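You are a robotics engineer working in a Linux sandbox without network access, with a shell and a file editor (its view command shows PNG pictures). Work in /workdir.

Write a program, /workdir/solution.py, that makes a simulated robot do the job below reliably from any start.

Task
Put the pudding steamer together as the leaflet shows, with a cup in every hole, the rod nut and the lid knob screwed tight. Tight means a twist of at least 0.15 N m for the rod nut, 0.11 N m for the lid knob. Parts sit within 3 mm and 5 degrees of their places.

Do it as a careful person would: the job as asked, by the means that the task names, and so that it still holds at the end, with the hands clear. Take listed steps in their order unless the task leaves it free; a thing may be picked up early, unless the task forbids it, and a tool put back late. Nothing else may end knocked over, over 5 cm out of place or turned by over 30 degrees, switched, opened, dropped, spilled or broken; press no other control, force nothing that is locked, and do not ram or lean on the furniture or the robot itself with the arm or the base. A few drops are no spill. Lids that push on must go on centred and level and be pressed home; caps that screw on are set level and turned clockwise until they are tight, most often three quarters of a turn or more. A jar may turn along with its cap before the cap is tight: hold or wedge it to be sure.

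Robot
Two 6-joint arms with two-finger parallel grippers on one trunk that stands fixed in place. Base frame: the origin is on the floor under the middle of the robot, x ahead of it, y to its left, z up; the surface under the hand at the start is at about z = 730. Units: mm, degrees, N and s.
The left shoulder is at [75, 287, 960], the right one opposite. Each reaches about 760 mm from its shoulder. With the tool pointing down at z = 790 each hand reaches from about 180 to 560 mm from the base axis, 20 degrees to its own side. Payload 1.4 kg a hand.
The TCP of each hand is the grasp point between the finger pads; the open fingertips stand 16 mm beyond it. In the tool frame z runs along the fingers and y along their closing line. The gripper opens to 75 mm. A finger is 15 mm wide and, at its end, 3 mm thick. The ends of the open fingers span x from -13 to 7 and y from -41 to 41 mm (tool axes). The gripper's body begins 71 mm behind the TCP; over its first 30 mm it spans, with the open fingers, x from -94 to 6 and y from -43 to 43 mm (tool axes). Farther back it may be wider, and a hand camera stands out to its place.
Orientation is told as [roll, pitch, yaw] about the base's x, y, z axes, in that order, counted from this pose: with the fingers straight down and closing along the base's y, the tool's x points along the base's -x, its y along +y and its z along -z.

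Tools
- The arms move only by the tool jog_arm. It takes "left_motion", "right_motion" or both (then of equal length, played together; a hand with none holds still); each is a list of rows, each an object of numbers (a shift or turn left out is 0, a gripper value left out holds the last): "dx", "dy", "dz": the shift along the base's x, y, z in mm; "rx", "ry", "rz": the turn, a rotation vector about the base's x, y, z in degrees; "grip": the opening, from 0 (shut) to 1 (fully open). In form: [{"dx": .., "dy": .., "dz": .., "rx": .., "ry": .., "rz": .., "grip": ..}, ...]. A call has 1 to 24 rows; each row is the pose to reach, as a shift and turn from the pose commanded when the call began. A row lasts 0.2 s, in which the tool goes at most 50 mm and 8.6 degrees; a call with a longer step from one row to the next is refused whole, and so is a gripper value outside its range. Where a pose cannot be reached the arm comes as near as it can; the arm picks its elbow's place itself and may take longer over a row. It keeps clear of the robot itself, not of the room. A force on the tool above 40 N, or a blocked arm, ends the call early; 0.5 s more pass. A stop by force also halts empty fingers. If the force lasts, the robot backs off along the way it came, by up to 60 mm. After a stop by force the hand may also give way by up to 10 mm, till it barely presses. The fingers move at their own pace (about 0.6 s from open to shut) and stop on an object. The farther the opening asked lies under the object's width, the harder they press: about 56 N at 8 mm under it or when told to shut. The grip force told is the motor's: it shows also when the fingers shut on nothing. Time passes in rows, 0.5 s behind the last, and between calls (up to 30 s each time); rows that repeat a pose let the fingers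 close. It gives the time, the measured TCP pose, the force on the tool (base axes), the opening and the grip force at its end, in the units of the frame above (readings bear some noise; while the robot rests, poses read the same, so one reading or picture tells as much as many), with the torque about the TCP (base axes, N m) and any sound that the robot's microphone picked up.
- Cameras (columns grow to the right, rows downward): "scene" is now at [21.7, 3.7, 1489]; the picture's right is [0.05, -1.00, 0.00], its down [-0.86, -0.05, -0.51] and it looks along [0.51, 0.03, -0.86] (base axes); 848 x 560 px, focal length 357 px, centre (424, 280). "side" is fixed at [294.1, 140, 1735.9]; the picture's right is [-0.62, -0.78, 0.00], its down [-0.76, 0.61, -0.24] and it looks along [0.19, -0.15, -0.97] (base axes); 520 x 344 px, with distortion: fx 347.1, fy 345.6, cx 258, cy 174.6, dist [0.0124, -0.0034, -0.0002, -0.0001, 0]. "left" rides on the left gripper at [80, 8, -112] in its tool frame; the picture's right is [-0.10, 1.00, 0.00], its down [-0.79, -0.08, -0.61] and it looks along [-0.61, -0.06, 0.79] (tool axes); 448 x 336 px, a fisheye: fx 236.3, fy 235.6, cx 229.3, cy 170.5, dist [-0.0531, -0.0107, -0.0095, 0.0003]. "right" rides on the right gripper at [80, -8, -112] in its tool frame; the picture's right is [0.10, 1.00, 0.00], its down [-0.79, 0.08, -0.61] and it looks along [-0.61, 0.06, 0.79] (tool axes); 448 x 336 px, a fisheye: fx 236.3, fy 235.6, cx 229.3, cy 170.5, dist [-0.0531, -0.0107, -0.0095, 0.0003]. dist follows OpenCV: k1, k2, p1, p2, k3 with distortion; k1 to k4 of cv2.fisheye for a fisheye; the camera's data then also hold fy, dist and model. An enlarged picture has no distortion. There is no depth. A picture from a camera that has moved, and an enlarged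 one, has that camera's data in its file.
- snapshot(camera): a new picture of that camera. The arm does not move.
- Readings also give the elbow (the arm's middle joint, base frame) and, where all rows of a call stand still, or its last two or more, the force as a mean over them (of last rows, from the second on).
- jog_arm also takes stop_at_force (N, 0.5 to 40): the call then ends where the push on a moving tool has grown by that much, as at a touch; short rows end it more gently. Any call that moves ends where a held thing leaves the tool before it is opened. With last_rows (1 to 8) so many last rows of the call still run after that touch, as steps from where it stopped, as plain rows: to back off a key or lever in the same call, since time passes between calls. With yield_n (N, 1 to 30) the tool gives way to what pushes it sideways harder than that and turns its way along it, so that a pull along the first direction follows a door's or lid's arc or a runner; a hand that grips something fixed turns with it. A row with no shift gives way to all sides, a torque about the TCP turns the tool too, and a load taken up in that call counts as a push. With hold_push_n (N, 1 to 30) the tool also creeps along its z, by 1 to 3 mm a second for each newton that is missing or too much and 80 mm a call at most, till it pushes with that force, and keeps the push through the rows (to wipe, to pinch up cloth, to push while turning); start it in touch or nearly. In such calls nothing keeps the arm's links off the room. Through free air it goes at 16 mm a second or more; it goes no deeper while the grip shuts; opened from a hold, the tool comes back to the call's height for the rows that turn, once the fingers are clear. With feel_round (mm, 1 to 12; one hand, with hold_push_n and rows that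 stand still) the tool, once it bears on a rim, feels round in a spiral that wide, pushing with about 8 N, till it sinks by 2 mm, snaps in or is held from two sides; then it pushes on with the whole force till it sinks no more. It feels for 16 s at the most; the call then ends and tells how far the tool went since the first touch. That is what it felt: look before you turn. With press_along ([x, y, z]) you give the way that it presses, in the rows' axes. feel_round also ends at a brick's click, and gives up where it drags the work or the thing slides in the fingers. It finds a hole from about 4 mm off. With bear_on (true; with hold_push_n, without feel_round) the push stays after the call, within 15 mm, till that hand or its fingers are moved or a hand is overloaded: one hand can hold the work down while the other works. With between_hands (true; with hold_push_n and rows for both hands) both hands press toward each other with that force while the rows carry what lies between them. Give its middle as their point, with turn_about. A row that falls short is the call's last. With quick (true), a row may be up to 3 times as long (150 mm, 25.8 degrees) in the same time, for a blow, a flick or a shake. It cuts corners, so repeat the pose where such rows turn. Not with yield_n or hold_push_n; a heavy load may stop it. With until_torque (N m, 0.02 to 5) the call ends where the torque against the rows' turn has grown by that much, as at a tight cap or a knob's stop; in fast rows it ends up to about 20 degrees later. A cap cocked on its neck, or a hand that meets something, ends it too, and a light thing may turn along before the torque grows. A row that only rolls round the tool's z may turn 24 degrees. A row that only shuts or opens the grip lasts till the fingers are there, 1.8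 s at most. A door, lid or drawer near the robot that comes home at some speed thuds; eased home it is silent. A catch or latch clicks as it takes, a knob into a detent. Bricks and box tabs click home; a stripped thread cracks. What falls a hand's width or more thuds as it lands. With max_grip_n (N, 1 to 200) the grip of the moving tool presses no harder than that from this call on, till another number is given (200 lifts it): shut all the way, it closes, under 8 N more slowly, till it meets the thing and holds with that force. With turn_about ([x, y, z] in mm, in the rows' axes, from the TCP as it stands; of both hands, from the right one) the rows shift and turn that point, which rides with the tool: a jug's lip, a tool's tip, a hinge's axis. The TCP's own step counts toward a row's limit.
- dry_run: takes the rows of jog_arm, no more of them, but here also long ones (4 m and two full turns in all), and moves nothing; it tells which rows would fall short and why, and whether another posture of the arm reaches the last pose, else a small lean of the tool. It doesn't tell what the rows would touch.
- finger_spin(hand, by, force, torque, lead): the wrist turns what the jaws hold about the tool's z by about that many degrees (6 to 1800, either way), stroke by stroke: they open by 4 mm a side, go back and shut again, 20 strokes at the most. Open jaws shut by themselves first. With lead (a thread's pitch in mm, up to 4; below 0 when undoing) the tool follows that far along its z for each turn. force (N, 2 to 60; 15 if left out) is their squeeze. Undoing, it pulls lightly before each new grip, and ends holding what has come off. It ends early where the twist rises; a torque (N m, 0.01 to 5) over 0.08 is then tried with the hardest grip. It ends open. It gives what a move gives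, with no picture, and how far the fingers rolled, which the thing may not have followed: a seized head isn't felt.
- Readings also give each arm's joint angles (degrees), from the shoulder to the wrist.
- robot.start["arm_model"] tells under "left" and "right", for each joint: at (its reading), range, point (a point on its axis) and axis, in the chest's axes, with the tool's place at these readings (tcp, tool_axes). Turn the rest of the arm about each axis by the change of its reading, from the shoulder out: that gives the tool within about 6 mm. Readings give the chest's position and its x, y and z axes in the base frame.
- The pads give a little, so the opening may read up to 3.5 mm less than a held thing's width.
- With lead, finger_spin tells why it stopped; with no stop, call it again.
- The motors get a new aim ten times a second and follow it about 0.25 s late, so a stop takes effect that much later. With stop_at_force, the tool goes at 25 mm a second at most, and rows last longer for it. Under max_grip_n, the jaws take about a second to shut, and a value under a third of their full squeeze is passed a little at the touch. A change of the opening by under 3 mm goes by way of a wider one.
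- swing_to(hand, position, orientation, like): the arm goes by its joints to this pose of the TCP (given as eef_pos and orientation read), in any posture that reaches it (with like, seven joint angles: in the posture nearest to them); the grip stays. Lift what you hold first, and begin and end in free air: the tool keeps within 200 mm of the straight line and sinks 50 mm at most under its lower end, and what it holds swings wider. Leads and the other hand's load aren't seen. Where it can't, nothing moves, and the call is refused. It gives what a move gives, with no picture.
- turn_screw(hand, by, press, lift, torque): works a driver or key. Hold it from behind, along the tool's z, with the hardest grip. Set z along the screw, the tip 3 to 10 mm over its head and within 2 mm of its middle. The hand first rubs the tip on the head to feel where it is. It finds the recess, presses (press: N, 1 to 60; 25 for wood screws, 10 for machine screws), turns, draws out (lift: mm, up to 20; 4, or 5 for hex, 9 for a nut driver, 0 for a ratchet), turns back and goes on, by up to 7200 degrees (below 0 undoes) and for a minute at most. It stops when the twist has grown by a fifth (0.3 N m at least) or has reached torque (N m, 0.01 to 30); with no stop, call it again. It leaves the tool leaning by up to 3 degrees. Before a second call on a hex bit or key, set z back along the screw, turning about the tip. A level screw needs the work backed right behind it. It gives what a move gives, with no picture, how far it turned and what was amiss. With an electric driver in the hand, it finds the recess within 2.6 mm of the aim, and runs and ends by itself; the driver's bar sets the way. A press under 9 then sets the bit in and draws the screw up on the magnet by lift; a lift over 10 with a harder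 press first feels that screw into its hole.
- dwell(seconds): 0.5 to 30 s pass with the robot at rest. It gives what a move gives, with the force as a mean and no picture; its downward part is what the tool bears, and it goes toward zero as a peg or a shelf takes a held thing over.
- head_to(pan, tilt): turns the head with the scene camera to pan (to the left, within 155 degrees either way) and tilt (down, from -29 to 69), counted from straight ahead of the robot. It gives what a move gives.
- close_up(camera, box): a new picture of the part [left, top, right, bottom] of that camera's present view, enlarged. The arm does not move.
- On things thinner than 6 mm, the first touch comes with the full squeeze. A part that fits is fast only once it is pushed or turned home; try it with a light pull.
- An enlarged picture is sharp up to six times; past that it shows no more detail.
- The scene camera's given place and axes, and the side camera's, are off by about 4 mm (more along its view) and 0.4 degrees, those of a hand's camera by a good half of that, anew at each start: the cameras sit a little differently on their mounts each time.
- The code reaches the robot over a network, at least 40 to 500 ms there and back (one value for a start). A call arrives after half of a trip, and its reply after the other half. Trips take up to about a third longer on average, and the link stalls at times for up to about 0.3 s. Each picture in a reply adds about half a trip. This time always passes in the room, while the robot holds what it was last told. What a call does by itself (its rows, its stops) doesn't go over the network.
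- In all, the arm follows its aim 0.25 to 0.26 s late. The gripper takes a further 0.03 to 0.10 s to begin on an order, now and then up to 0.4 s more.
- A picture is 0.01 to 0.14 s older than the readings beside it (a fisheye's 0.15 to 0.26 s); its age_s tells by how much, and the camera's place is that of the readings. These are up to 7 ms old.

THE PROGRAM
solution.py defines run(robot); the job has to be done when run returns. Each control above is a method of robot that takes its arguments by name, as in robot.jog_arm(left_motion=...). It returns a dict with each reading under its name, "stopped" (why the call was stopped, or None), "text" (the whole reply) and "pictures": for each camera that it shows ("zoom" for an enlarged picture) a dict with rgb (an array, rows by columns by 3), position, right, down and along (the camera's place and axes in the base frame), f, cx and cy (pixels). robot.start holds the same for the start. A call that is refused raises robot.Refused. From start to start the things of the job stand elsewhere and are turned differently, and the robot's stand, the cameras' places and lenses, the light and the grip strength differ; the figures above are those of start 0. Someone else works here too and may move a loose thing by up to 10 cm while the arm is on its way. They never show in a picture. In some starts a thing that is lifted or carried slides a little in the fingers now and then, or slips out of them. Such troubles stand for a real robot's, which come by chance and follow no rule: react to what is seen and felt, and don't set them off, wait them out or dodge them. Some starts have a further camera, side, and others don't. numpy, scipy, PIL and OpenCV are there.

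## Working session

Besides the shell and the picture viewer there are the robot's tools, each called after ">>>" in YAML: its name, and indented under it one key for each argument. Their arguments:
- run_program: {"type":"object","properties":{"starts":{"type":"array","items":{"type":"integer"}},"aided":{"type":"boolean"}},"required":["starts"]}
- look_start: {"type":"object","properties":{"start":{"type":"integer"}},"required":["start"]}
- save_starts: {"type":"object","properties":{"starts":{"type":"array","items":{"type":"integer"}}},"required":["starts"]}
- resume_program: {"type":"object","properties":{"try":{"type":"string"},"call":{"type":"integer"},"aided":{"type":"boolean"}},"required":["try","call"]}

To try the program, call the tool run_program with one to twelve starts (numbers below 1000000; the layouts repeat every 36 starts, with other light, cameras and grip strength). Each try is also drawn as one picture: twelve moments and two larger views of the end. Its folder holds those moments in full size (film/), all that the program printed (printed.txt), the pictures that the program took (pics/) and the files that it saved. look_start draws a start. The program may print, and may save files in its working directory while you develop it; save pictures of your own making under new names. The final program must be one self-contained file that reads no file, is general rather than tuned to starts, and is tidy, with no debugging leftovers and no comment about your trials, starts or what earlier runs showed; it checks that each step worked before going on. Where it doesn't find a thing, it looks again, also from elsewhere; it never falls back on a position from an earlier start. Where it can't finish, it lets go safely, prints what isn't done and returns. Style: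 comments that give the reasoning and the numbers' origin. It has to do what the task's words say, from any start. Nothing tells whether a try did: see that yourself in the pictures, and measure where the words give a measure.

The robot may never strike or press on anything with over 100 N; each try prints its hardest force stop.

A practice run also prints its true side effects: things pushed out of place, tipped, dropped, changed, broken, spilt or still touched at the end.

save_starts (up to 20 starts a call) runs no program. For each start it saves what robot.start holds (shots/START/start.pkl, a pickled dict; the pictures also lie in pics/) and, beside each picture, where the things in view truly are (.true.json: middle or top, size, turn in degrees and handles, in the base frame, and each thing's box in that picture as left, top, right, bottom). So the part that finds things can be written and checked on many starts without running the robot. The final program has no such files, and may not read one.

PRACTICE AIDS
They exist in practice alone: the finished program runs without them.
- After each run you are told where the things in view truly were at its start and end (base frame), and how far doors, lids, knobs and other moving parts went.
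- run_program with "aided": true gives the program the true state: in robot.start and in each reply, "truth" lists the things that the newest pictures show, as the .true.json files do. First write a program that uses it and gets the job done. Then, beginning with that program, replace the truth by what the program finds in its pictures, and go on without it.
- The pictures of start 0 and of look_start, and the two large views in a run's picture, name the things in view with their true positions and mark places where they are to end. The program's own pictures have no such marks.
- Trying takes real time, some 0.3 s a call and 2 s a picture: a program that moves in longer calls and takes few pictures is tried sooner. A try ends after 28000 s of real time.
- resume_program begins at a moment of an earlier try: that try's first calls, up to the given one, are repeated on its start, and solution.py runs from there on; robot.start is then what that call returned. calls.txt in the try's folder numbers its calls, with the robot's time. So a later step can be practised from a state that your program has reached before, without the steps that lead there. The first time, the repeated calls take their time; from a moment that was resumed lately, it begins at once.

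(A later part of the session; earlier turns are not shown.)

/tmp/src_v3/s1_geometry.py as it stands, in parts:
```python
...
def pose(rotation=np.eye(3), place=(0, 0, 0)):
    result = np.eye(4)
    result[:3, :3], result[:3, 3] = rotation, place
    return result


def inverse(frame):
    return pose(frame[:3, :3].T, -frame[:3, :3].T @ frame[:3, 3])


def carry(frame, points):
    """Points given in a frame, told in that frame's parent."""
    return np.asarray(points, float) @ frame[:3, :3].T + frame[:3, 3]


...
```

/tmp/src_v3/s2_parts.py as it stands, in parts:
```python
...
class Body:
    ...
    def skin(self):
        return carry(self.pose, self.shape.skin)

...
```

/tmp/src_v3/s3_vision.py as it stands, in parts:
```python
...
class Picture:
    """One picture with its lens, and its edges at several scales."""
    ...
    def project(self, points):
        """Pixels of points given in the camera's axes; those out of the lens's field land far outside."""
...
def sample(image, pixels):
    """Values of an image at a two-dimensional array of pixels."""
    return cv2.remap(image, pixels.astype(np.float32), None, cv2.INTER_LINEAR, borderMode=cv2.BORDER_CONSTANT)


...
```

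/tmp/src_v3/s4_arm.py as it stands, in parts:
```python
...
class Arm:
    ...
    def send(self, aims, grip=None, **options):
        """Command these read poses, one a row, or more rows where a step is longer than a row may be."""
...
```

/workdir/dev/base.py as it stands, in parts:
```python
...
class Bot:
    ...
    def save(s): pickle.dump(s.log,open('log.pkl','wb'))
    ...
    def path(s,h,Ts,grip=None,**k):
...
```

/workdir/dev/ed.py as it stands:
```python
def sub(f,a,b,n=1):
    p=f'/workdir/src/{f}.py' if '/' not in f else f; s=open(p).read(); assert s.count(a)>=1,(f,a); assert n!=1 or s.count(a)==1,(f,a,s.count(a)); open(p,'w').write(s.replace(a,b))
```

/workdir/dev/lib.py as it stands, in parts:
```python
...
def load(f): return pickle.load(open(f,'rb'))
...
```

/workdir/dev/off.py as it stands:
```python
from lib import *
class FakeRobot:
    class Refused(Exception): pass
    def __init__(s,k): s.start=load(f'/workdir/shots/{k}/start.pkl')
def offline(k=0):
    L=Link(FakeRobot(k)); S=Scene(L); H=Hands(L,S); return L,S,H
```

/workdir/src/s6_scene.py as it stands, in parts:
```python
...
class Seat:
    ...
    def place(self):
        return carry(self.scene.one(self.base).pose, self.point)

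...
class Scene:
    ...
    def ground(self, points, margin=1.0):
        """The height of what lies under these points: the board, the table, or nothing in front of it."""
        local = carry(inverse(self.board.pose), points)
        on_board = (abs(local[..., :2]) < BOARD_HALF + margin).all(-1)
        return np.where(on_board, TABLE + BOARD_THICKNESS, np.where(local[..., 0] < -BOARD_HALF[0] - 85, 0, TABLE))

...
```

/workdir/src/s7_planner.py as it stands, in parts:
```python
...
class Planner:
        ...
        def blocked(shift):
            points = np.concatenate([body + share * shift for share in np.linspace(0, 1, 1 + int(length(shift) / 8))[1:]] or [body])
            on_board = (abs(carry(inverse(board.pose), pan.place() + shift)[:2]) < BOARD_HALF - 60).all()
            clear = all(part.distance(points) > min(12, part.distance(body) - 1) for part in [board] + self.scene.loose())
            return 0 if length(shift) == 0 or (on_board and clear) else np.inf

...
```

```bash
cd /workdir/runs; awk -v a=216 -v b=240 '$1>=a && $1<=b' 033_start11/log.txt | cut -c1-200; echo; awk -v a=588 -v b=660 '$1>=a && $1<=b' 033_start11/log.txt | cut -c1-170 | grep -v 'survey='
```

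```text
 217   * 0217_068_locate cam [0.5 -0.5 0.5 0.1 -0.0 -0.1] boar:57:1.00 pan:224:0.76 flat:134:0.95 lid:202:0.89 cup:166:0.69 cup:105:0.66 cup:98:0.65 foot:301:0.85 cup:204:0.88 cup:174:0.79 cup:158:0.8
 217   look_at= foot[573.6 -32.3 790.9]l0 e[-2.4 3.7 -0.1]t0 over seat [2.1 0.8 -0.2]
 219   land= approach miss [-1.4 0.4 -0.4 -0.1 0.3 -0.0] F [1.0 0.1 -0.3] Tz 0.00 w 24.20
 220   slide= sink [569.7 -34.3 828.1] miss [-1.5 0.4 -1.7 -0.2 0.4 -0.0] F [-0.3 0.1 0.5] Tz -0.02 w 24.20
 222   * 0222_069_locate cam [-0.0 0.6 -0.1 0.0 -0.0 0.0] boar:42:0.98 pan:240:0.82 flat:130:0.98 lid:166:0.81 cup:167:0.59 cup:111:0.58 cup:86:0.70 foot:306:0.87 cup:176:0.81 cup:208:0.78 cup:122:0.7
 222   look_at= foot[574.1 -33.2 791.0]l0 e[-1.9 2.8 0.0]t0 over seat [2.4 0.4 -0.1]
 223   grip= 0 200 F [0.5 0.2 -0.2] Tz 0.00 w 13.30
 224   grip= 0 200 F [-0.7 -0.1 -0.9] Tz 0.00 w 13.30
 224   !! TROUBLE in pull_pan the fingers closed to 13 mm on the footed tier
 224 ===== take_stock clock 320 real 361
 225 slide= loosen [568.2 -33.2 826.4] miss [-0.1 0.3 0.2 -0.1 0.3 -0.0] F [2.6 1.5 0.2] Tz 0.00 w 13.30
 226 grip= 23.30 F [0.8 0.0 0.1] Tz 0.00 w 23.20
 227 travel= r-0/39 [270.0 -470.0 990.0] miss [-4.6 -1.4 -1.8 0.1 0.9 0.1]
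 227 survey
 232   * 0232_070_head_picture cam [0.0 0.0 0.0 0.0 0.0 0.0] boar:128:0.92
 232   * 0232_071_follow_stack cam [0.0 0.0 0.0 0.0 0.0 0.0] pan:168:0.86 foot:168:0.70 cup:105:0.82 cup:104:0.78 cup:89:0.88 tube:77:0.57 pan[0.5 -1.5 0.0 0.0 0.0 0.4] cup[-0.3 0.8 0.0 0.0 0.0 0.1]
 232   * 0232_072_follow_stack cam [0.0 0.0 0.0 0.0 0.0 0.0] pan:169:0.85 foot:174:0.82 cup:105:0.80 cup:104:0.82 cup:88:0.89 tube:77:0.58 pan[0.3 -1.2 0.0 0.0 0.0 0.3] cup[-0.3 0.8 0.0 0.0 0.0 0.2]
 232 survey= pan[572.0 -34.7 764.6]l0 e[-2.0 2.3 -0.4]t0; foot[573.7 -32.4 791.0]l0 e[-1.3 1.6 0.0]t0; cup[559.6 6.0 766.1]l0 e[-2.4 2.0 0.1]t0; cup[547.5 -63.9 766.0]l0 e[-2.5 1.1 -0.0]t0; cup[614.1 
 232 put_aside left
 232 put_aside right
 232 ===== seat 5 flat tier clock 328 real 374
 232 pull_pan [-70.0 0.0 0.0]
 233   travel= l40/0 [569.5 -29.7 873.3] miss [-2.6 -1.2 0.7 -0.4 0.1 -0.5]
 235   * 0235_073_locate cam [0.0 0.1 -0.5 0.0 0.1 0.1] boar:88:1.00 pan:206:0.80 foot:290:0.87 cup:158:0.72 cup:204:0.65 cup:120:0.69 tube:148:0.70 flat:652:0.77 lid:30:0.83 nut:10:0.70 knob:58:0.59
 235   look_at= foot[573.7 -32.9 791.0]l0 e[-1.3 1.1 -0.0]t0 over seat [1.5 2.5 -0.1]
 237   land= approach miss [-0.1 -0.4 -1.3 -0.3 0.0 -0.3] F [1.6 -1.6 0.8] Tz 0.00 w 24.20
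 238   slide= sink [569.5 -30.2 827.8] miss [0.2 -0.8 1.0 -0.3 0.0 -0.3] F [0.3 0.4 0.9] Tz -0.01 w 24.20
 240   * 0240_074_locate cam [-0.0 -0.4 0.3 0.0 -0.0 -0.0] boar:74:1.00 pan:215:0.81 foot:280:0.81 cup:200:0.71 cup:176:0.74 cup:108:0.72 tube:130:0.65 flat:482:0.65 lid:26:0.77 nut:18:0.94 knob:54:0.
 240   look_at= foot[574.1 -32.2 790.9]l0 e[-0.9 1.8 -0.1]t0 over seat [1.6 2.9 -0.2]

 588   follow screw press 0 miss [0.4 0.3 -0.3 0.1 0.0 -0.1] F [-0.9 0.3 0.8] Tz -0.04 w 37.80
 590   * 0590_136_locate cam [0.0 -0.1 -0.3 0.0 0.0 0.0] boar:33:0.85 pan:50:0.86 foot:37:0.41 cup:49:0.08 cup:17:0.29 lid:115:0.78 flat:125:0.48 cup:75:0.20 cup:36:0.19 
 590   look_at= nut[511.7 -34.7 835.6]l0 e[-3.3 1.3 -0.4]t0 over seat [0.0 0.0 0.8]
 591   slide= screw [511.7 -39.0 846.6] miss [0.7 1.1 -1.3 0.1 0.1 -0.0] F [0.0 1.4 -0.6] Tz -0.01 w 37.80
 592   grip= 0 200 F [1.0 0.5 0.5] Tz 0.00 w 23.20
 592   tighten 60 23 0.15
 593     slide= tighten [511.7 -39.0 846.6] miss [-2.2 -1.8 -7.3 -1.0 1.2 -0.2] F [-1.5 -1.8 22.3] Tz -0.02 w 23.20
 594     follow tighten press 23 miss [-3.7 -1.0 -7.4 -0.3 1.5 0.9] F [0.0 -1.3 21.3] Tz 0.12 w 23.20
 595     follow tighten press 23 miss [-4.5 -1.0 -7.7 0.2 1.1 1.3] F [-0.4 -1.0 21.9] Tz 0.18 w 23.20
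 596     follow tighten press 23 miss [-4.8 0.8 -8.3 0.2 1.0 2.0] F [-1.2 -0.9 22.3] Tz 0.13 w 23.20
 597     follow tighten press 23 miss [-5.4 1.4 -8.4 -0.2 1.1 2.9] F [-1.2 -0.6 19.9] Tz 0.29 w 23.20
 598     follow tighten press 23 miss [-5.4 0.7 -8.6 -0.2 1.2 3.1] F [-2.5 -0.7 22.6] Tz 0.22 w 23.20
 599     !! jog_arm stopped in row 3 (right hand): the arm was blocked; the commanded pose is now the measured one []
 599     !! TROUBLE in tighten the right arm stopped: stopped in row 3 (right hand): the arm was blocked; the commanded pose is now the measured one
 599 ===== take_stock clock 940 real 1537
 600 slide= loosen [508.5 -31.1 845.5] miss [-0.1 -0.2 -0.2 -0.1 0.0 -0.1] F [0.6 0.5 0.3] Tz 0.00 w 23.20
 601 grip= 33.20 F [-0.1 0.6 0.1] Tz -0.01 w 33.20
 602 travel= r-0/39 [270.0 -470.0 990.0] miss [-6.3 -6.1 -8.0 -0.6 2.0 -0.5]
 602 survey
 607   * 0607_137_head_picture cam [0.0 0.0 0.0 0.0 0.0 0.0] boar:128:0.94
 607   * 0607_138_follow_stack cam [0.0 0.0 0.0 0.0 0.0 0.0] pan:119:0.92 foot:63:0.59 cup:37:0.49 cup:30:0.73 flat:162:0.62 cup:87:0.76 cup:106:0.81 cup:105:0.80 nut:68:
 607   * 0607_139_follow_stack cam [0.0 0.0 0.0 0.0 0.0 0.0] pan:118:0.92 foot:62:0.74 cup:39:0.87 cup:32:0.84 flat:163:0.71 cup:76:0.96 cup:106:0.81 cup:104:0.87 nut:68:
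 607 put_aside left
 607 put_aside right
 607 ===== seat 9 nut clock 947 real 1557
 607 screw nut
 608   travel= l40/50 [508.4 -30.7 879.9] miss [2.4 2.1 -1.7 -0.0 -0.1 0.1]
 610   * 0610_140_locate cam [-0.5 -0.0 -0.4 0.2 -0.1 0.1] boar:62:0.98 pan:67:0.87 foot:12:0.75 cup:12:0.33 cup:18:0.33 flat:133:0.73 cup:122:0.67 cup:115:0.83 cup:114:0
 610   look_at= nut[512.8 -29.6 835.8]l0 e[-3.2 0.4 -0.2]t0 over seat [0.0 0.0 1.0]
 612   land= approach miss [-0.7 -0.2 -0.5 -0.0 -0.1 -0.0] F [-2.7 2.7 -1.0] Tz 0.01 w 40.30
 613   slide= sink [507.9 -30.8 846.5] miss [-1.8 0.3 -0.8 0.2 0.1 -0.0] F [-3.0 3.0 0.7] Tz -0.02 w 40.30
 615   * 0615_141_locate cam [-0.4 -0.2 0.1 0.1 -0.1 0.0] boar:40:0.97 pan:76:0.86 foot:48:0.73 cup:28:0.61 cup:54:0.54 flat:108:0.76 cup:44:0.43 cup:100:0.72 cup:100:0.7
 615   look_at= nut[512.4 -29.8 835.7]l0 e[-3.6 0.2 -0.3]t0 over seat [0.0 0.0 0.9]
 616   slide= screw [507.6 -31.0 846.4] miss [-0.5 0.4 1.8 -0.0 -0.0 -0.0] F [-1.8 2.2 0.0] Tz -0.02 w 40.30
 617   grip= 0 200 F [-0.7 -0.5 0.4] Tz -0.05 w 23.90
 617   tighten 50 23 0.15
 618     slide= tighten [507.6 -31.0 846.4] miss [-5.3 2.4 -5.1 0.5 1.1 -0.3] F [-1.6 0.1 23.0] Tz 0.02 w 23.90
 619     follow tighten press 23 miss [-5.5 3.1 -5.3 0.7 0.5 1.2] F [-0.1 -2.0 22.2] Tz 0.18 w 23.90
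 620     !! jog_arm stopped in row 3 (left hand): the arm was blocked; the commanded pose is now the measured one []
 620     !! TROUBLE in tighten the left arm stopped: stopped in row 3 (left hand): the arm was blocked; the commanded pose is now the measured one
 620 ===== take_stock clock 968 real 1601
 621 slide= loosen [509.5 -28.6 848.9] miss [-0.2 -0.0 -0.3 0.0 0.1 0.0] F [0.8 -0.6 1.4] Tz 0.06 w 23.90
 622 grip= 33.90 F [-0.4 -0.1 1.2] Tz 0.04 w 33.80
 623 travel= l-0/-39 [270.0 470.0 990.0] miss [-7.8 1.3 -10.1 0.0 2.0 -1.3]
 623 survey
 628   * 0628_142_head_picture cam [0.0 0.0 0.0 0.0 0.0 0.0] boar:128:0.93
 628   * 0628_143_follow_stack cam [0.0 0.0 0.0 0.0 0.0 0.0] pan:120:0.87 foot:63:0.62 cup:36:0.33 cup:33:0.45 flat:162:0.41 cup:88:0.19 cup:107:0.28 cup:107:0.35 nut:67:
 628   * 0628_144_follow_stack cam [0.0 0.0 0.0 0.0 0.0 0.0] pan:121:0.86 foot:63:0.76 cup:33:0.79 cup:39:0.72 flat:162:0.80 cup:76:0.83 cup:106:0.83 cup:100:0.82 nut:67:
 628 put_aside left
 628 put_aside right
 628 ===== seat 9 nut clock 975 real 1621
 628 screw nut
 629   travel= r25/40 [515.3 -32.6 881.1] miss [-5.5 -4.5 -8.5 -1.7 0.4 -0.5]
 631   * 0631_145_locate cam [-1.0 -0.6 -0.6 0.1 -0.1 0.1] boar:45:0.93 pan:52:0.67 foot:39:0.77 cup:37:0.65 flat:168:0.80 cup:143:0.79 cup:91:0.75 cup:122:0.78 nut:140:0
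 631   look_at= nut[514.2 -29.9 835.5]l0 e[-4.8 1.1 -0.5]t0 over seat [0.0 0.0 0.7]
 633   land= approach miss [0.6 0.2 0.6 -0.1 -0.2 -0.1] F [0.1 0.1 -0.1] Tz -0.03 w 40.00
 634   slide= sink [513.2 -32.6 847.2] miss [1.2 0.4 2.5 0.3 -0.7 -0.1] F [0.0 -0.8 -0.1] Tz -0.01 w 40.00
 636   * 0636_146_locate cam [-0.0 -0.2 0.1 0.0 -0.0 0.1] boar:44:0.91 pan:48:0.67 foot:39:0.87 cup:46:0.48 flat:145:0.83 cup:114:0.84 cup:60:0.75 cup:111:0.75 nut:144:0.
 636   look_at= nut[514.0 -30.4 835.7]l0 e[-5.0 0.6 -0.3]t0 over seat [0.0 0.0 0.9]
 637   slide= screw [513.1 -33.1 847.4] miss [1.1 -0.3 1.6 0.2 -0.4 0.0] F [-1.4 -0.2 -0.2] Tz 0.01 w 40.00
 638   grip= 0 200 F [0.1 1.1 -0.9] Tz 0.00 w 23.90
 638   tighten 40 23 0.15
 639     slide= tighten [513.1 -33.1 847.4] miss [-1.7 -2.4 -2.9 -0.7 0.1 -0.1] F [-0.7 -1.6 20.6] Tz -0.01 w 23.90
 640     follow tighten press 23 miss [-3.5 -1.3 -3.6 -0.6 0.1 1.8] F [0.2 0.7 21.4] Tz 0.24 w 23.90
 641     follow tighten press 23 miss [-4.2 -0.8 -4.2 -0.8 0.3 1.6] F [0.2 0.2 20.9] Tz 0.21 w 23.90
 642     follow tighten press 23 miss [-3.4 0.2 -3.3 -0.6 0.1 2.2] F [-0.5 -1.3 20.8] Tz 0.30 w 23.90
 642   tighten= 10 0.22
 643   slide= screw [511.8 -32.3 847.1] miss [1.2 1.3 2.6 0.4 -1.1 0.5] F [3.9 2.4 1.4] Tz 0.06 w 23.90
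 644   grip= 37.50 F [-0.3 -0.8 -0.6] Tz 0.01 w 37.80
 645   follow screw press 0 miss [0.2 0.1 -0.1 -0.1 -0.3 -0.1] F [0.4 0.0 0.3] Tz -0.02 w 37.80
 648   * 0648_147_locate cam [-0.1 -0.3 -0.3 0.1 -0.0 0.0] boar:43:0.93 pan:52:0.63 foot:48:0.62 cup:28:0.39 cup:12:0.58 flat:137:0.80 cup:110:0.79 cup:62:0.90 cup:114:0.
 648   look_at= nut[513.8 -30.0 835.4]l0 e[-5.2 1.0 -0.6]t0 over seat [0.0 0.0 0.6]
 649   slide= screw [512.8 -32.7 887.1] miss [-0.6 1.3 -2.7 -0.1 -0.2 -0.0] F [1.6 0.5 -1.3] Tz 0.01 w 37.80
 649 ===== seat 10 lid clock 1004 real 1691
 649 centre_tiers 1.20 [-2.1 -1.2 0.0 0.0 0.0 -18.3]
 650   travel= r25/0 [511.3 -31.5 880.8] miss [0.4 -0.1 1.2 -0.1 -0.2 -0.0]
 652   * 0652_148_locate cam [-0.7 -0.9 -0.5 0.2 -0.0 -0.0] boar:63:1.00 pan:62:0.77 foot:26:0.85 cup:25:0.72 flat:181:0.87 cup:131:0.80 cup:110:0.77 cup:126:0.75 nut:140
 652   look_at= nut[514.0 -29.2 835.8]l0 e[-5.0 1.8 -0.2]t0 over seat [0.0 0.0 1.0]
 653   land= approach miss [1.0 1.1 1.5 -0.0 -0.2 0.0] F [-0.8 0.1 1.7] Tz 0.00 w 40.90
 654   slide= sink [511.5 -30.7 847.6] miss [-0.3 -0.2 0.3 -0.2 -0.2 -0.0] F [0.3 -0.1 0.1] Tz -0.01 w 40.90
 656   * 0656_149_locate cam [-0.7 0.1 -0.4 0.0 -0.0 0.1] boar:63:0.98 pan:74:0.82 foot:40:0.88 cup:41:0.63 flat:131:0.76 cup:68:0.66 cup:68:0.65 cup:115:0.74 nut:144:0.8
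 656   look_at= nut[514.1 -29.9 835.8]l0 e[-4.9 1.1 -0.2]t0 over seat [0.0 0.0 1.0]
 657   grip= 0 25 F [0.0 -0.8 0.1] Tz 0.00 w 23.90
 659   * 0659_150_locate cam [-0.3 -0.2 -0.1 0.0 -0.0 -0.0] boar:96:1.00 pan:155:0.85 foot:92:0.71 cup:102:0.71 flat:226:0.91 cup:138:0.82 cup:104:0.75 cup:214:0.77 nut:1
 659   see_stack= [-1.6 -1.9 0.0 0.0 0.0 -19.7] pan[511.6 -30.4 764.6]l0 e[-4.4 1.6 -0.4]t0; foot[513.2 -28.4 790.9]l0 e[-4.8 1.6 -0.1]t0
 660   slide= centre_tiers [510.1 -30.6 854.8] miss [-2.1 -1.4 -5.9 -0.3 0.5 -0.0] F [-0.3 -0.3 -2.2] Tz 0.01 w 23.90
```

```bash
cd /workdir/runs; awk -v a=312 -v b=345 '$1>=a && $1<=b' 033_start3/log.txt | cut -c1-180| grep -v 'survey='; echo; awk -v a=270 -v b=315 '$1>=a && $1<=b' 033_start10/log.txt | cut -c1-200 | grep -v 'survey='
```

```text
 312   grip= 58 F [0.0 -0.1 0.1] Tz -0.01 w 58.30
 313   slide= let_go [533.2 -78.6 876.4] miss [0.6 -0.1 1.0 0.3 -0.0 0.2] F [-1.8 -0.9 0.9] Tz -0.01 w 58.30
 315   * 0315_093_locate cam [0.2 -0.4 -0.1 0.1 -0.0 -0.0] boar:24:1.00 lid:106:0.76 pan:36:0.89 foot:26:0.58 flat:255:0.75 cup:108:0.79 cup:70:0.83 cup:222:0.78 cup[-0.2 -0.9 0.2 
 315   look_at= cup[528.6 -82.4 808.3]l0 e[-0.4 1.6 -0.7]t0 over seat [0.4 -0.8 0.2]
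 315 put= pan[489.3 -68.3 764.6]l0 e[-0.7 1.7 -0.4]t0; cup[528.3 -81.5 808.1]l0 e[-0.7 2.5 -0.9]t0
 315 ===== seat 9 nut clock 470 real 539
 315 pick nut [221.9 -220.2 738.9] lean 0.00 l40/-76 cost 11.56
 316   travel= r-0/39 [270.0 -470.0 990.0] miss [1.0 2.5 1.8 0.1 -0.3 0.2]
 318   travel= l40/-76 [226.1 -217.5 783.2] miss [-1.9 -1.3 -0.1 0.0 0.0 -0.4]
 320   * 0320_094_locate cam [-2.3 -0.4 -0.1 0.1 0.1 -0.0] boar:27:1.00 nut:144:0.84 nut[-1.5 0.9 0.0 0.0 0.0 0.0]
 320   look_at= nut[220.4 -219.3 738.9]l0 e[-1.6 2.7 -0.1]t0
 323   land= approach miss [-0.3 -1.0 1.8 -0.2 -0.1 0.1] F [2.0 -1.5 -0.4] Tz 0.02 w 40.90
 324   slide= sink [224.6 -216.6 749.5] miss [1.7 -2.2 5.9 -0.4 -0.1 0.1] F [-0.4 0.5 -0.3] Tz -0.03 w 40.90
 325   !! jog_arm None ["left hand out of reach, approached as far as the arm can: row 1 (row 1: the arm would meet the robot's body; short by 6.0 mm and 0.0 degrees)"]
 325   !! TROUBLE in slide the left arm stopped: row 1 (row 1: the arm would meet the robot's body; short by 6.0 mm and 0.0 degrees)
 325 ===== take_stock clock 492 real 556
 326 slide= loosen [226.3 -218.9 755.4] miss [0.0 0.1 -0.1 0.0 0.0 0.0] F [0.3 -0.6 1.0] Tz 0.01 w 40.90
 327 grip= 40.90 F [0.5 -0.3 0.7] Tz 0.00 w 40.90
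 329 travel= l-0/-39 [270.0 470.0 990.0] miss [-1.2 1.5 -5.0 -0.5 0.2 0.3]
 329 survey
 336   * 0336_095_head_picture cam [0.0 0.0 0.0 0.0 0.0 0.0] boar:128:0.88
 336   * 0336_096_follow_stack cam [0.0 0.0 0.0 0.0 0.0 0.0] pan:122:0.89 foot:58:0.62 cup:29:0.72 cup:36:0.61 flat:204:0.78 cup:107:0.71 cup:106:0.68 cup:101:0.70 pan[1.0 -0.2 0.0
 336   * 0336_097_follow_stack cam [0.0 0.0 0.0 0.0 0.0 0.0] pan:121:0.91 foot:58:0.79 cup:28:0.79 cup:34:0.76 flat:204:0.84 cup:107:0.82 cup:106:0.86 cup:102:0.85 foot[0.9 -0.5 0.
 336 put_aside left
 336 put_aside right
 336 ===== seat 9 nut clock 502 real 569
 336 pick nut [221.9 -220.2 738.9] lean 0.00 l45/-76 cost 16.07
 338   travel= l45/-76 [226.7 -217.2 782.8] miss [-2.5 0.3 -5.0 -0.0 0.4 -0.1]
 340   * 0340_098_locate cam [-0.9 -0.5 0.1 -0.0 -0.0 -0.0] boar:27:1.00 nut:132:0.88 nut[-1.1 1.1 0.0 0.0 0.0 0.0]
 340   look_at= nut[220.8 -219.1 738.9]l0 e[-1.2 2.9 -0.1]t0
 342   land= approach miss [1.0 -0.9 1.2 0.0 -0.2 0.0] F [0.9 -0.2 0.4] Tz 0.01 w 40.90
 343   slide= sink [225.5 -216.1 749.1] miss [0.6 0.1 1.5 0.1 -0.1 0.1] F [-1.0 1.5 0.9] Tz 0.00 w 40.90
 345   * 0345_099_locate cam [-0.4 -0.2 -0.1 -0.1 0.0 -0.0] boar:27:0.93 nut:102:0.76
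 345   look_at= nut[220.7 -218.9 738.9]l0 e[-1.3 3.1 -0.1]t0

 271   * 0271_083_locate cam [-0.5 -0.3 -0.8 -0.1 -0.1 -0.0] boar:26:0.96 lid:116:0.69 pan:113:0.69 foot:81:0.80 cup:95:0.66 flat:249:0.76 cup:92:0.60 cup:96:0.61 cup:208:0.78 foot[0.5 0.9 0.0 0.0 0.0
 271   look_at= cup[470.9 -148.1 808.3]l1 e[6.9 1.9 -0.7]t0 over seat [-0.2 -0.2 0.1]
 271 put= pan[496.6 -118.0 764.6]l0 e[6.6 2.0 -0.4]t0; cup[471.3 -147.9 808.1]l0 e[7.3 2.1 -0.9]t0
 271 ===== seat 9 nut clock 400 real 461
 271 pick nut [222.3 -324.5 742.4] lean 89.81 r-10/-2 cost 27.98
 272   travel= r-10/-2 [221.7 -324.4 791.4] miss [-1.6 -0.0 -1.5 -0.1 0.3 -0.2]
 274   * 0274_084_locate cam [0.7 -0.8 0.3 0.0 -0.3 -0.1] boar:26:1.00 lid:26:0.69 pan:39:0.74 nut:150:0.75 knob:95:0.72 cup:44:0.48 flat:35:0.34 cup:35:0.34
 274   look_at= nut[222.1 -324.5 742.4]l89 e[5.1 1.5 0.4]t90
 275   land= approach miss [-1.2 0.7 -1.5 -0.2 0.2 -0.2] F [1.3 -0.5 0.1] Tz -0.04 w 40.30
 276   slide= sink [221.5 -324.4 751.1] miss [-1.6 0.6 -0.9 0.0 0.2 -0.2] F [-0.5 -0.5 -0.2] Tz -0.04 w 40.30
 278   * 0278_085_locate cam [-0.3 -0.3 -0.1 -0.1 0.4 -0.0] boar:13:0.92 nut:148:0.27 knob:97:0.37 cup:13:0.31
 278   !! TROUBLE in look_at the right hand's camera does not show what was expected
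 278 ===== take_stock clock 410 real 473
 279 slide= loosen [219.9 -323.7 750.1] miss [0.1 -0.1 -0.1 0.0 0.2 -0.2] F [-0.2 0.5 3.9] Tz 0.04 w 40.30
 280 grip= 40.30 F [0.4 0.8 2.7] Tz 0.01 w 40.30
 281 travel= r-0/39 [270.0 -470.0 990.0] miss [-1.4 0.9 0.6 0.2 0.3 -0.0]
 281 survey
 288   * 0288_086_head_picture cam [0.0 0.0 0.0 0.0 0.0 0.0] boar:128:0.90 boar[1.8 -0.0 0.0 0.0 0.0 -0.1]
 288   * 0288_087_follow_stack cam [0.0 0.0 0.0 0.0 0.0 0.0] pan:123:0.85 foot:77:0.73 cup:34:0.50 cup:34:0.65 flat:203:0.61 cup:103:0.42 cup:107:0.61 cup:106:0.85 pan[-0.9 -1.2 0.0 0.0 0.0 0.4] foot[
 288   * 0288_088_follow_stack cam [0.0 0.0 0.0 0.0 0.0 0.0] pan:122:0.83 foot:77:0.83 cup:22:0.64 cup:33:0.76 flat:207:0.73 cup:103:0.84 cup:106:0.83 cup:107:0.85 pan[-0.9 -1.0 0.0 0.0 0.0 -0.0] foot
 288 put_aside left
 288 put_aside right
 288 ===== seat 9 nut clock 417 real 485
 288 pick nut [222.3 -324.5 742.4] lean 90.03 r-10/-2 cost 35.20
 289   travel= r-10/-2 [221.7 -324.4 791.4] miss [-2.7 0.8 -1.4 0.1 0.2 -0.0]
 291   * 0291_089_locate cam [0.9 -0.9 0.8 0.2 0.3 0.2] boar:25:0.96 pan:36:0.69 foot:9:0.30 cup:38:0.50 flat:28:0.61 cup:32:0.38 lid:28:0.82 nut:150:0.81 knob:95:0.72 nut[-0.2 0.1 -0.1 0.2 0.9 0.0]
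 291   look_at= nut[222.0 -324.3 742.4]l89 e[5.0 1.7 0.4]t90
 292   land= approach miss [-1.4 0.2 -1.6 0.1 0.1 -0.2] F [0.3 -0.3 0.7] Tz 0.00 w 40.30
 293   slide= sink [221.6 -324.3 751.1] miss [-1.8 0.0 -0.9 0.2 0.5 0.0] F [1.0 -0.8 4.6] Tz 0.02 w 40.30
 295   * 0295_090_locate cam [-0.4 -0.6 -0.2 0.0 0.2 0.0] boar:14:0.93 cup:16:0.56 nut:148:0.39 knob:96:0.38
 295   !! TROUBLE in look_at the right hand's camera does not show what was expected
 295 ===== take_stock clock 430 real 499
 296 slide= loosen [219.7 -324.2 750.2] miss [-0.3 -0.5 0.1 0.0 0.1 0.0] F [1.6 0.3 3.4] Tz 0.03 w 40.30
 297 grip= 40.30 F [1.2 -0.8 1.4] Tz 0.00 w 40.30
 298 travel= r-0/39 [270.0 -470.0 990.0] miss [0.2 1.1 -2.2 0.0 0.1 -0.0]
 298 survey
 305   * 0305_091_head_picture cam [0.0 0.0 0.0 0.0 0.0 0.0] boar:128:0.90 boar[1.6 0.0 0.0 0.0 0.0 -0.2]
 305   * 0305_092_follow_stack cam [0.0 0.0 0.0 0.0 0.0 0.0] pan:123:0.84 foot:77:0.73 cup:34:0.50 cup:34:0.59 flat:203:0.63 cup:103:0.40 cup:107:0.60 cup:106:0.85
 305   * 0305_093_follow_stack cam [0.0 0.0 0.0 0.0 0.0 0.0] pan:122:0.84 foot:77:0.83 cup:22:0.64 cup:33:0.70 flat:206:0.74 cup:103:0.85 cup:106:0.82 cup:107:0.85
 305 put_aside left
 305 put_aside right
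 305 ===== seat 9 nut clock 436 real 514
 305 pick nut [222.2 -324.5 742.4] lean 90.08 r-10/-2 cost 41.48
 306   travel= r-10/-2 [221.7 -324.4 791.4] miss [-0.8 0.3 -0.3 0.3 0.3 -0.1]
 308   * 0308_094_locate cam [0.5 -0.5 0.3 0.1 0.1 0.2] boar:26:1.00 pan:34:0.76 foot:9:0.10 cup:38:0.34 flat:28:0.54 cup:35:0.37 lid:28:0.86 nut:150:0.78 knob:95:0.75 nut[-0.1 0.4 -0.1 0.2 0.8 0.2]
 308   look_at= nut[222.2 -324.1 742.4]l89 e[5.2 1.9 0.4]t90
 310   land= approach miss [0.3 -0.7 -0.5 0.1 0.2 0.2] F [0.3 0.2 0.2] Tz 0.02 w 40.30
 311   slide= sink [221.7 -324.0 751.1] miss [-0.1 -0.9 0.0 -0.0 0.0 0.2] F [-0.9 -0.2 0.9] Tz -0.03 w 40.30
 313   * 0313_095_locate cam [-0.7 -0.7 -0.5 0.1 -0.1 -0.0] boar:16:0.94 pan:11:0.91 cup:18:0.33 nut:148:0.61 knob:96:0.62
 313   look_at= nut[222.4 -324.5 742.4]l89 e[5.4 1.5 0.4]t90
 314   grip= 0 25 F [0.1 -0.4 0.2] Tz 0.03 w 24.10
 315   slide= pick [223.3 -324.8 786.0] miss [2.6 -0.6 0.3 -0.1 -0.1 0.1] F [0.0 -0.2 -0.1] Tz 0.02 w 24.10
```

```bash
cd /workdir/runs; rm -f /tmp/m.png; python3 -c "
from PIL import Image
import glob
a=[Image.open(glob.glob(f)[0]) for f in ('033_start10/0278_085*.jpg','033_start10/0313_095*.jpg','033_start11/0222_069*.jpg')]
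w=max(i.width for i in a); im=Image.new('RGB',(w,sum(i.height for i in a))); y=0
for i in a: im.paste(i,(0,y)); y+=i.height
im.save('/tmp/m.png')"; awk -v a=200 -v b=218 '$1>=a && $1<=b' 033_start11/log.txt | cut -c1-160
```

```text
 200   * 0200_061_inspect_held tube:106:0.67
 200   * 0200_062_locate cam [0.1 1.2 -0.5 0.0 0.1 0.0] boar:51:0.98 pan:141:0.81 flat:137:0.95 lid:132:0.87 cup:119:0.68 cup:97:0.69 cup:96:0.55 foot:244:0.82 
 201   land= put miss [-0.6 -0.3 1.5 0.3 -0.3 0.1] F [-0.4 -0.3 -0.2] Tz -0.02 w 14.30
 203   * 0203_063_inspect_held tube:106:0.63
 203   * 0203_064_inspect_held tube:106:0.62
 203   * 0203_065_inspect_held tube:106:0.63
 203   * 0203_066_locate cam [0.3 0.3 0.0 0.0 -0.1 -0.0] boar:50:0.98 pan:142:0.77 flat:139:0.93 lid:175:0.91 cup:114:0.67 cup:105:0.61 cup:99:0.60 foot:236:0.8
 203   pass_gate 67.70 0.80 False
 206     land= pass_gate miss [-0.2 -0.3 -0.9 0.1 0.1 0.1] F [-0.4 -0.2 0.1] Tz 0.02 w 14.30
 207     slide= pass_gate [569.3 -35.3 861.7] miss [-0.3 -0.3 -0.0 0.0 0.2 0.0] F [-0.1 -0.3 0.9] Tz 0.03 w 14.30
 207   pass_gate= [0.0 0.0 0.0]
 208   slide= lower [569.3 -35.3 839.6] miss [0.4 0.8 0.5 0.1 0.0 0.1] F [0.3 -1.6 0.5] Tz 0.01 w 14.30
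 209   slide= lower [569.3 -35.3 818.1] miss [0.4 0.1 1.6 0.1 0.1 0.1] F [-0.2 -0.4 0.1] Tz -0.02 w 14.30
 210   slide= lower [569.3 -35.3 802.0] miss [0.7 0.7 2.1 0.2 -0.1 0.1] F [-0.4 0.2 1.3] Tz -0.04 w 14.30
 211   grip= 24 F [-0.2 -1.2 -0.4] Tz 0.01 w 24.20
 212   slide= let_go [570.5 -34.8 844.3] miss [0.8 -0.3 -1.8 0.1 0.3 0.3] F [1.8 0.9 0.4] Tz 0.00 w 24.20
 214   * 0214_067_locate cam [-0.4 0.2 -0.7 -0.1 0.1 -0.0] boar:34:0.97 pan:136:0.80 flat:128:0.95 lid:103:0.92 cup:109:0.59 cup:101:0.56 cup:92:0.76 foot:190:0
 214   look_at= tube[574.6 -32.9 789.6]l0 e[-2.4 3.1 -0.4]t0 over seat [0.4 0.5 -0.5]
 214 put= pan[571.9 -34.0 764.6]l0 e[-2.1 3.0 -0.4]t0; tube[574.2 -33.4 790.1]l0 e[-2.8 2.6 0.1]t0
 214 ===== seat 5 flat tier clock 307 real 346
 214 pull_pan [-70.0 0.0 0.0]
 215   travel= r35/0 [570.3 -35.4 873.8] miss [0.5 0.5 -0.7 0.1 -0.2 0.3]
 217   * 0217_068_locate cam [0.5 -0.5 0.5 0.1 -0.0 -0.1] boar:57:1.00 pan:224:0.76 flat:134:0.95 lid:202:0.89 cup:166:0.69 cup:105:0.66 cup:98:0.65 foot:301:0.
 217   look_at= foot[573.6 -32.3 790.9]l0 e[-2.4 3.7 -0.1]t0 over seat [2.1 0.8 -0.2]
```

View /tmp/m.png

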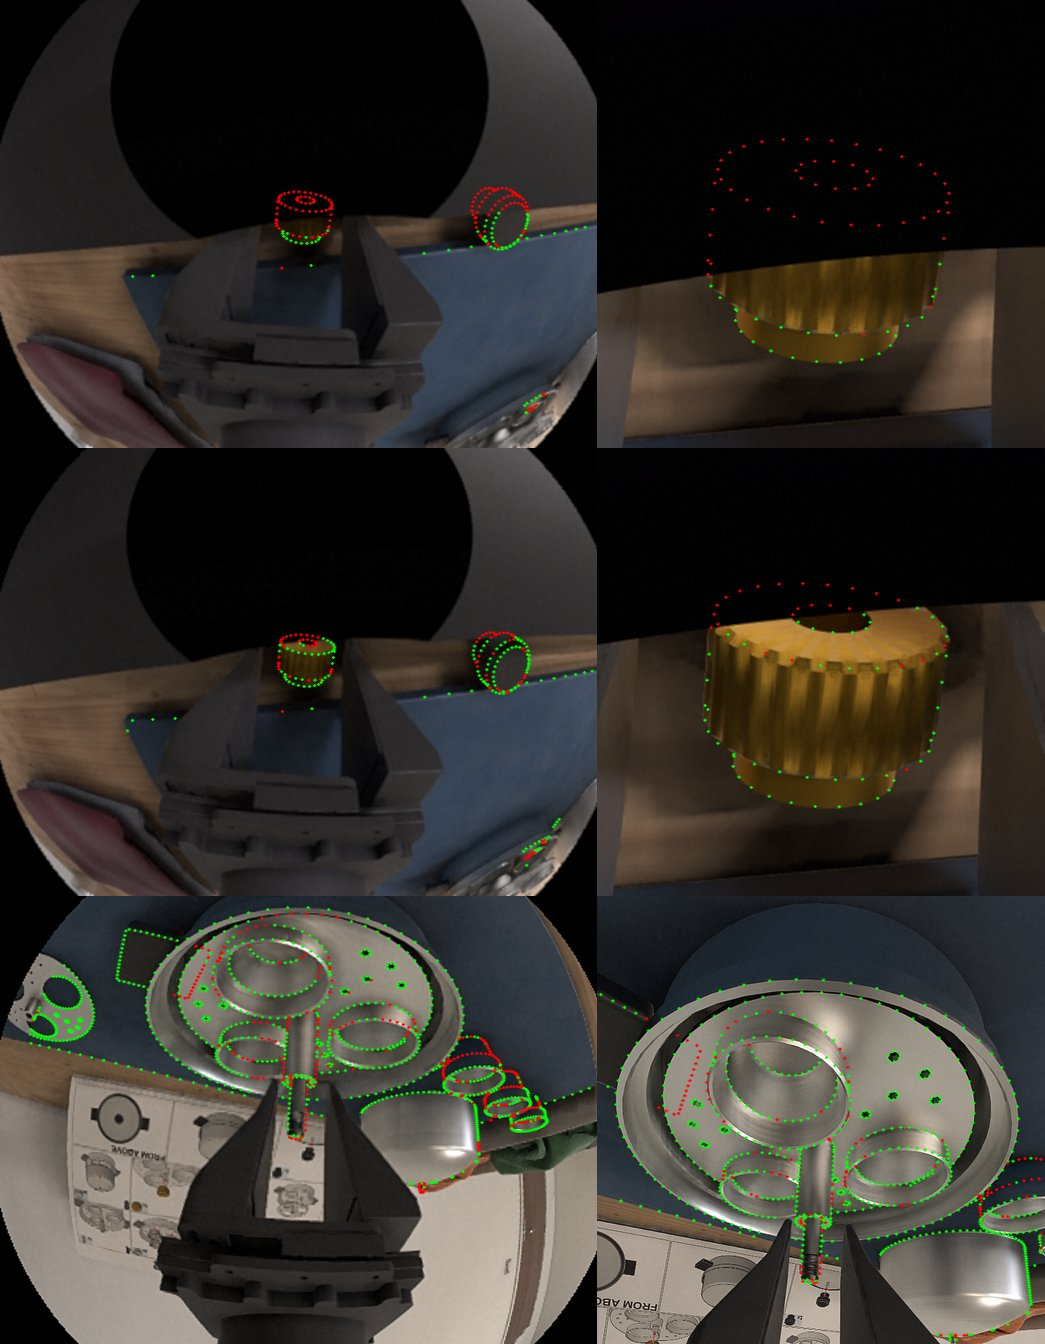

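```bash
cd /workdir/runs; grep -l 'was blocked' */log.txt */printed.txt 2>/dev/null | head; grep -h 'was blocked' */log.txt | grep -v TROUBLE | cut -c1-110; echo; for s in 033_start3 033_start10 033_start12 033_start11 032_start15 032_start16; do echo $s; grep -E 'tighten=' $s/log.txt | tr -s ' ' | tr '\n' ';'; echo; done; sed -n '596,601p;619,622p' 033_start11/calls.txt
cd /workdir/dev; cat > /tmp/t.py <<'E'
import os; os.chdir('/tmp')
import sys,glob; sys.path.insert(0,'/workdir/dev')
from lib import *
from scipy.optimize import minimize
data=[]
for f in ('0274_084','0278_085','0313_095'):
    a=load(glob.glob(f'/workdir/runs/033_start10/{f}*.pkl')[0]); p=Picture(a['pics'][0]); cam=a['camfit']; print(cam[:3,3])
    data.append((p,cam,cv2.GaussianBlur(p.rgb.astype(np.float32).mean(2),(0,0),1.5)))
best=[]
ang=np.radians(np.arange(-100,101,4.)); out=np.c_[np.cos(ang),np.sin(ang),0*ang]
for z in range(850,875,2):
  for cx in range(50,135,4):
    for r in range(30,110,2):
      if not 150<cx+r<185: continue
      for cy in (-304,-300,-296):
        s=0
        for p,cam,g in data:
            v=[sample(g,p.project(carry(inverse(cam),[cx,cy,z]+(r+d)*out))[None])[0] for d in (-1,1)]
            s+=np.minimum(v[1]-v[0],15).sum()
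        best.append((s,z,cx,cy,r))
print(sorted(best)[-6:])
E
python3 /tmp/t.py
```

```text
033_start11/log.txt
033_start11/printed.txt
 599     !! jog_arm stopped in row 3 (right hand): the arm was blocked; the commanded pose is now the measured
 620     !! jog_arm stopped in row 3 (left hand): the arm was blocked; the commanded pose is now the measured 

033_start3
 550 tighten= 30 0.23; 816 tighten= -50 0.20;
033_start10
 561 tighten= 30 0.22; 772 tighten= -70 0.04; 795 tighten= -70 0.16; 807 tighten= 40 0.35;
033_start12
 581 tighten= 20 0.25; 822 tighten= -60 0.00; 843 tighten= -60 0.03; 858 tighten= 0 0.18;
033_start11
 642 tighten= 10 0.22; 950 tighten= -10 0.19;
032_start15
 637 tighten= -60 0.01; 656 tighten= -30 0.22; 924 tighten= -10 0.18;
032_start16
 613 tighten= 30 0.24; 878 tighten= -60 0.02; 893 tighten= 0 0.22;
596 935.5 s jog_arm
597 936.7 s jog_arm
598 937.8 s jog_arm
599 939.5 s jog_arm
600 940.5 s jog_arm
601 941.7 s jog_arm
619 966.0 s jog_arm
620 967.7 s jog_arm
621 968.7 s jog_arm
622 970.0 s jog_arm
[ 160.51 -321.03  915.96]
[ 160.33 -320.45  876.15]
[ 162.02 -322.55  876.88]
[(np.float32(268.60043), 858, 118, -296, 52), (np.float32(281.53265), 858, 126, -296, 44), (np.float32(289.0459), 862, 130, -304, 40), (np.float32(293.7166), 858, 130, -296, 40), (np.float32(297.32632), 862, 122, -304, 48), (np.float32(298.233), 858, 122, -296, 48)]
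```

```bash
cd /workdir/dev; cat > /tmp/e.py <<'E'
import sys; sys.path.insert(0,'/workdir/dev')
from ed import sub
sub('s6_scene','Handling(76, 8, 200,','Handling(80, 8, 200,')
sub('s6_scene','''"""How near points come to the robot itself, as dry_run tells it: a shelf, the trunk, and a post for each arm."""''','''"""How near points come to the robot itself, as dry_run and the pictures tell it: a shelf, the trunk and two posts."""''')
sub('s6_scene','np.maximum(x - 163, z - 855)','np.maximum(x - 170, z - 860)')
sub('s4_arm','''        self.send(aims + aims[-1:], grip, **options)  # the last pose twice, to be at rest for a picture''','''        # The last pose goes twice, to be at rest for a picture; but to stand still under a hard push counts as being blocked.
        self.send(aims + aims[-1:] * int(press < 10), grip, **options)''')
sub('s5_survey','''        straddles = np.ptp(self.scene.ground(part.skin())) > 0
        upright = abs(part.pose[2, 2]) > 0.999 and not (straddles and part.name == "footed tier")
''','''        # On the board's edge, the footed tier may tip as soon as a foot is over it, another large part once its middle is.
        may_tip = part.name == "footed tier" or (part.name in LARGE and self.scene.ground(part.place(), -8) == TABLE)
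        upright = abs(part.pose[2, 2]) > 0.999 and not (may_tip and np.ptp(self.scene.ground(part.skin())) > 0)
''')
E
python3 /tmp/e.py; (timeout 550 python3 plan.py 3 8 10 12 15 2>&1 | cut -c1-420) & (timeout 550 python3 plan.py 16 17 18 19 14 1 2>&1 | cut -c1-420); wait
```

```text
3 pan [490. -70.] missing [] 34s foo4:r15/0 cup9:l20/0 cup7:r5/0 cup9:r15/0 tub6:r15/15 fla6:r15/0 cup9:r20/0 cup9:r15/0 cup37:l-5/26>>l-6/0@69 cup20:l25/0>>l-22/0@22 cup7:r10/0 nut16:l45/-76 Sr15±70 lid9:l40/0 kno5:r20/0 Sr20±60
8 pan [693.  38.] missing [] 22s foo16:l55/0 PULL[-180.  -50.] cup12:r35/0 cup8:l15/0 cup13:l35/0 tub7:r25/0 fla10:r45/0 cup11:l35/0 cup9:l20/0 cup24:l45/9>>l-3/0@22 cup11:l30/0 nut7:r25/0 Sr35±60 lid10:l45/0 kno8:r35/0 Sr35±50
10 pan [ 490. -120.] missing [] 35s foo4:r10/0 cup8:r15/0 cup9:r5/0 cup7:r5/-0 tub4:r10/0 fla6:r10/0 cup8:r15/0 cup9:r15/-15 cup9:r20/-0 nut31:r-20/9>>r-20/0@90 nut19:r50/-0>>r-19/0@21 nut4:r10/0 Sr10±70 lid8:r35/0 kno13:r15/60 Sr20±70
Traceback (most recent call last):
  File "/workdir/dev/plan.py", line 35, in <module>
    for k in sys.argv[1:]: sim(int(k))
                           ~~~^^^^^^^^
  File "/workdir/dev/plan.py", line 20, in sim
    L,S,H=setup(k); P=H.planner; out=[]; t0=time.time(); print(k,'pan',S.one('pan').place()[:2],'missing',S.missing(),end=' ')
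          ~~~~~^^^
  File "/workdir/dev/plan.py", line 13, in setup
    ps=truth_parts(list(T.values())); S.board=[p for p in ps if p.name=='board'][0]; S.board.pose=pose(rz(wrap(heading(S.board.pose[:3,0]),180)),S.board.place()); S.parts=[p for p in ps if p.name!='board']
                                              ~~~~~~~~~~~~~~~~~~~~~~~~~~~~~~~~~~^^^
IndexError: list index out of range
16 pan [659. -45.] missing [] 25s foo10:r50/0 PULL[-180.  -70.] cup9:r31/-4 cup9:l25/0 cup10:r30/0 tub4:r10/0 fla8:r30/0 cup12:r40/0 cup10:l25/0 cup24:l40/40>>l-8/0@22 cup11:r35/0 nut8:r35/-30 Sr10±70 lid10:l45/0 kno5:r10/0 Sr15±70
17 pan [ 641. -126.] missing [] 26s foo9:r40/0 PULL[-160.   60.] cup9:r15/0 cup9:l20/0 cup9:r10/-45 tub5:r15/0 fla7:r15/0 cup10:r25/0 cup9:l20/0 cup21:r15/-11>>r-33/-60@22 cup6:r10/0 nut5:r10/0 Sr10±70 lid9:l40/0 kno5:r15/0 Sr25±70
18 pan [540.  30.] missing [] 21s foo7:l30/0 PULL[-50.   0.] cup9:l20/0 cup7:l5/0 cup10:l20/0 tub6:l20/0 fla7:r25/0 cup9:l25/0 cup9:l11/-90 cup34:r5/114>>r53/0@22 cup9:r20/0 nut8:r30/0 Sl30±70 lid7:l30/0 kno9:r35/-61 Sl30±60
19 pan [590. -70.] missing [] 24s foo8:r35/0 PULL[-100.  -20.] cup9:r15/0 cup9:r20/0 cup11:r20/0 tub4:r15/0 fla7:r15/-15 cup11:r30/0 cup10:l30/0 cup27:l15/22>>l-33/-90@22 cup12:l40/0 nut5:r10/15 Sr10±70 lid9:l40/0 kno6:r15/-30 Sr25±70
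14 pan [590.  30.] missing [] 23s foo9:l40/0 PULL[-100.  -60.] cup10:r34/-3 cup7:l15/0 cup11:l30/0 tub5:r20/0 fla7:r20/0 cup10:l30/0 cup8:l15/0 cup11:l30/0 nut5:r20/0 Sr30±70 lid8:l35/0 kno6:r25/-15 Sr30±60
1 pan [590. -70.] missing [] 24s foo8:r35/0 PULL[-140.  -30.] cup7:r5/0 cup9:r17/-4 cup10:r20/0 tub4:r10/0 fla7:r20/0 cup9:l25/0 cup11:r30/0 cup10:l25/0 nut4:r10/0 Sr10±70 lid9:l40/0 kno5:r10/0 Sr10±70
```

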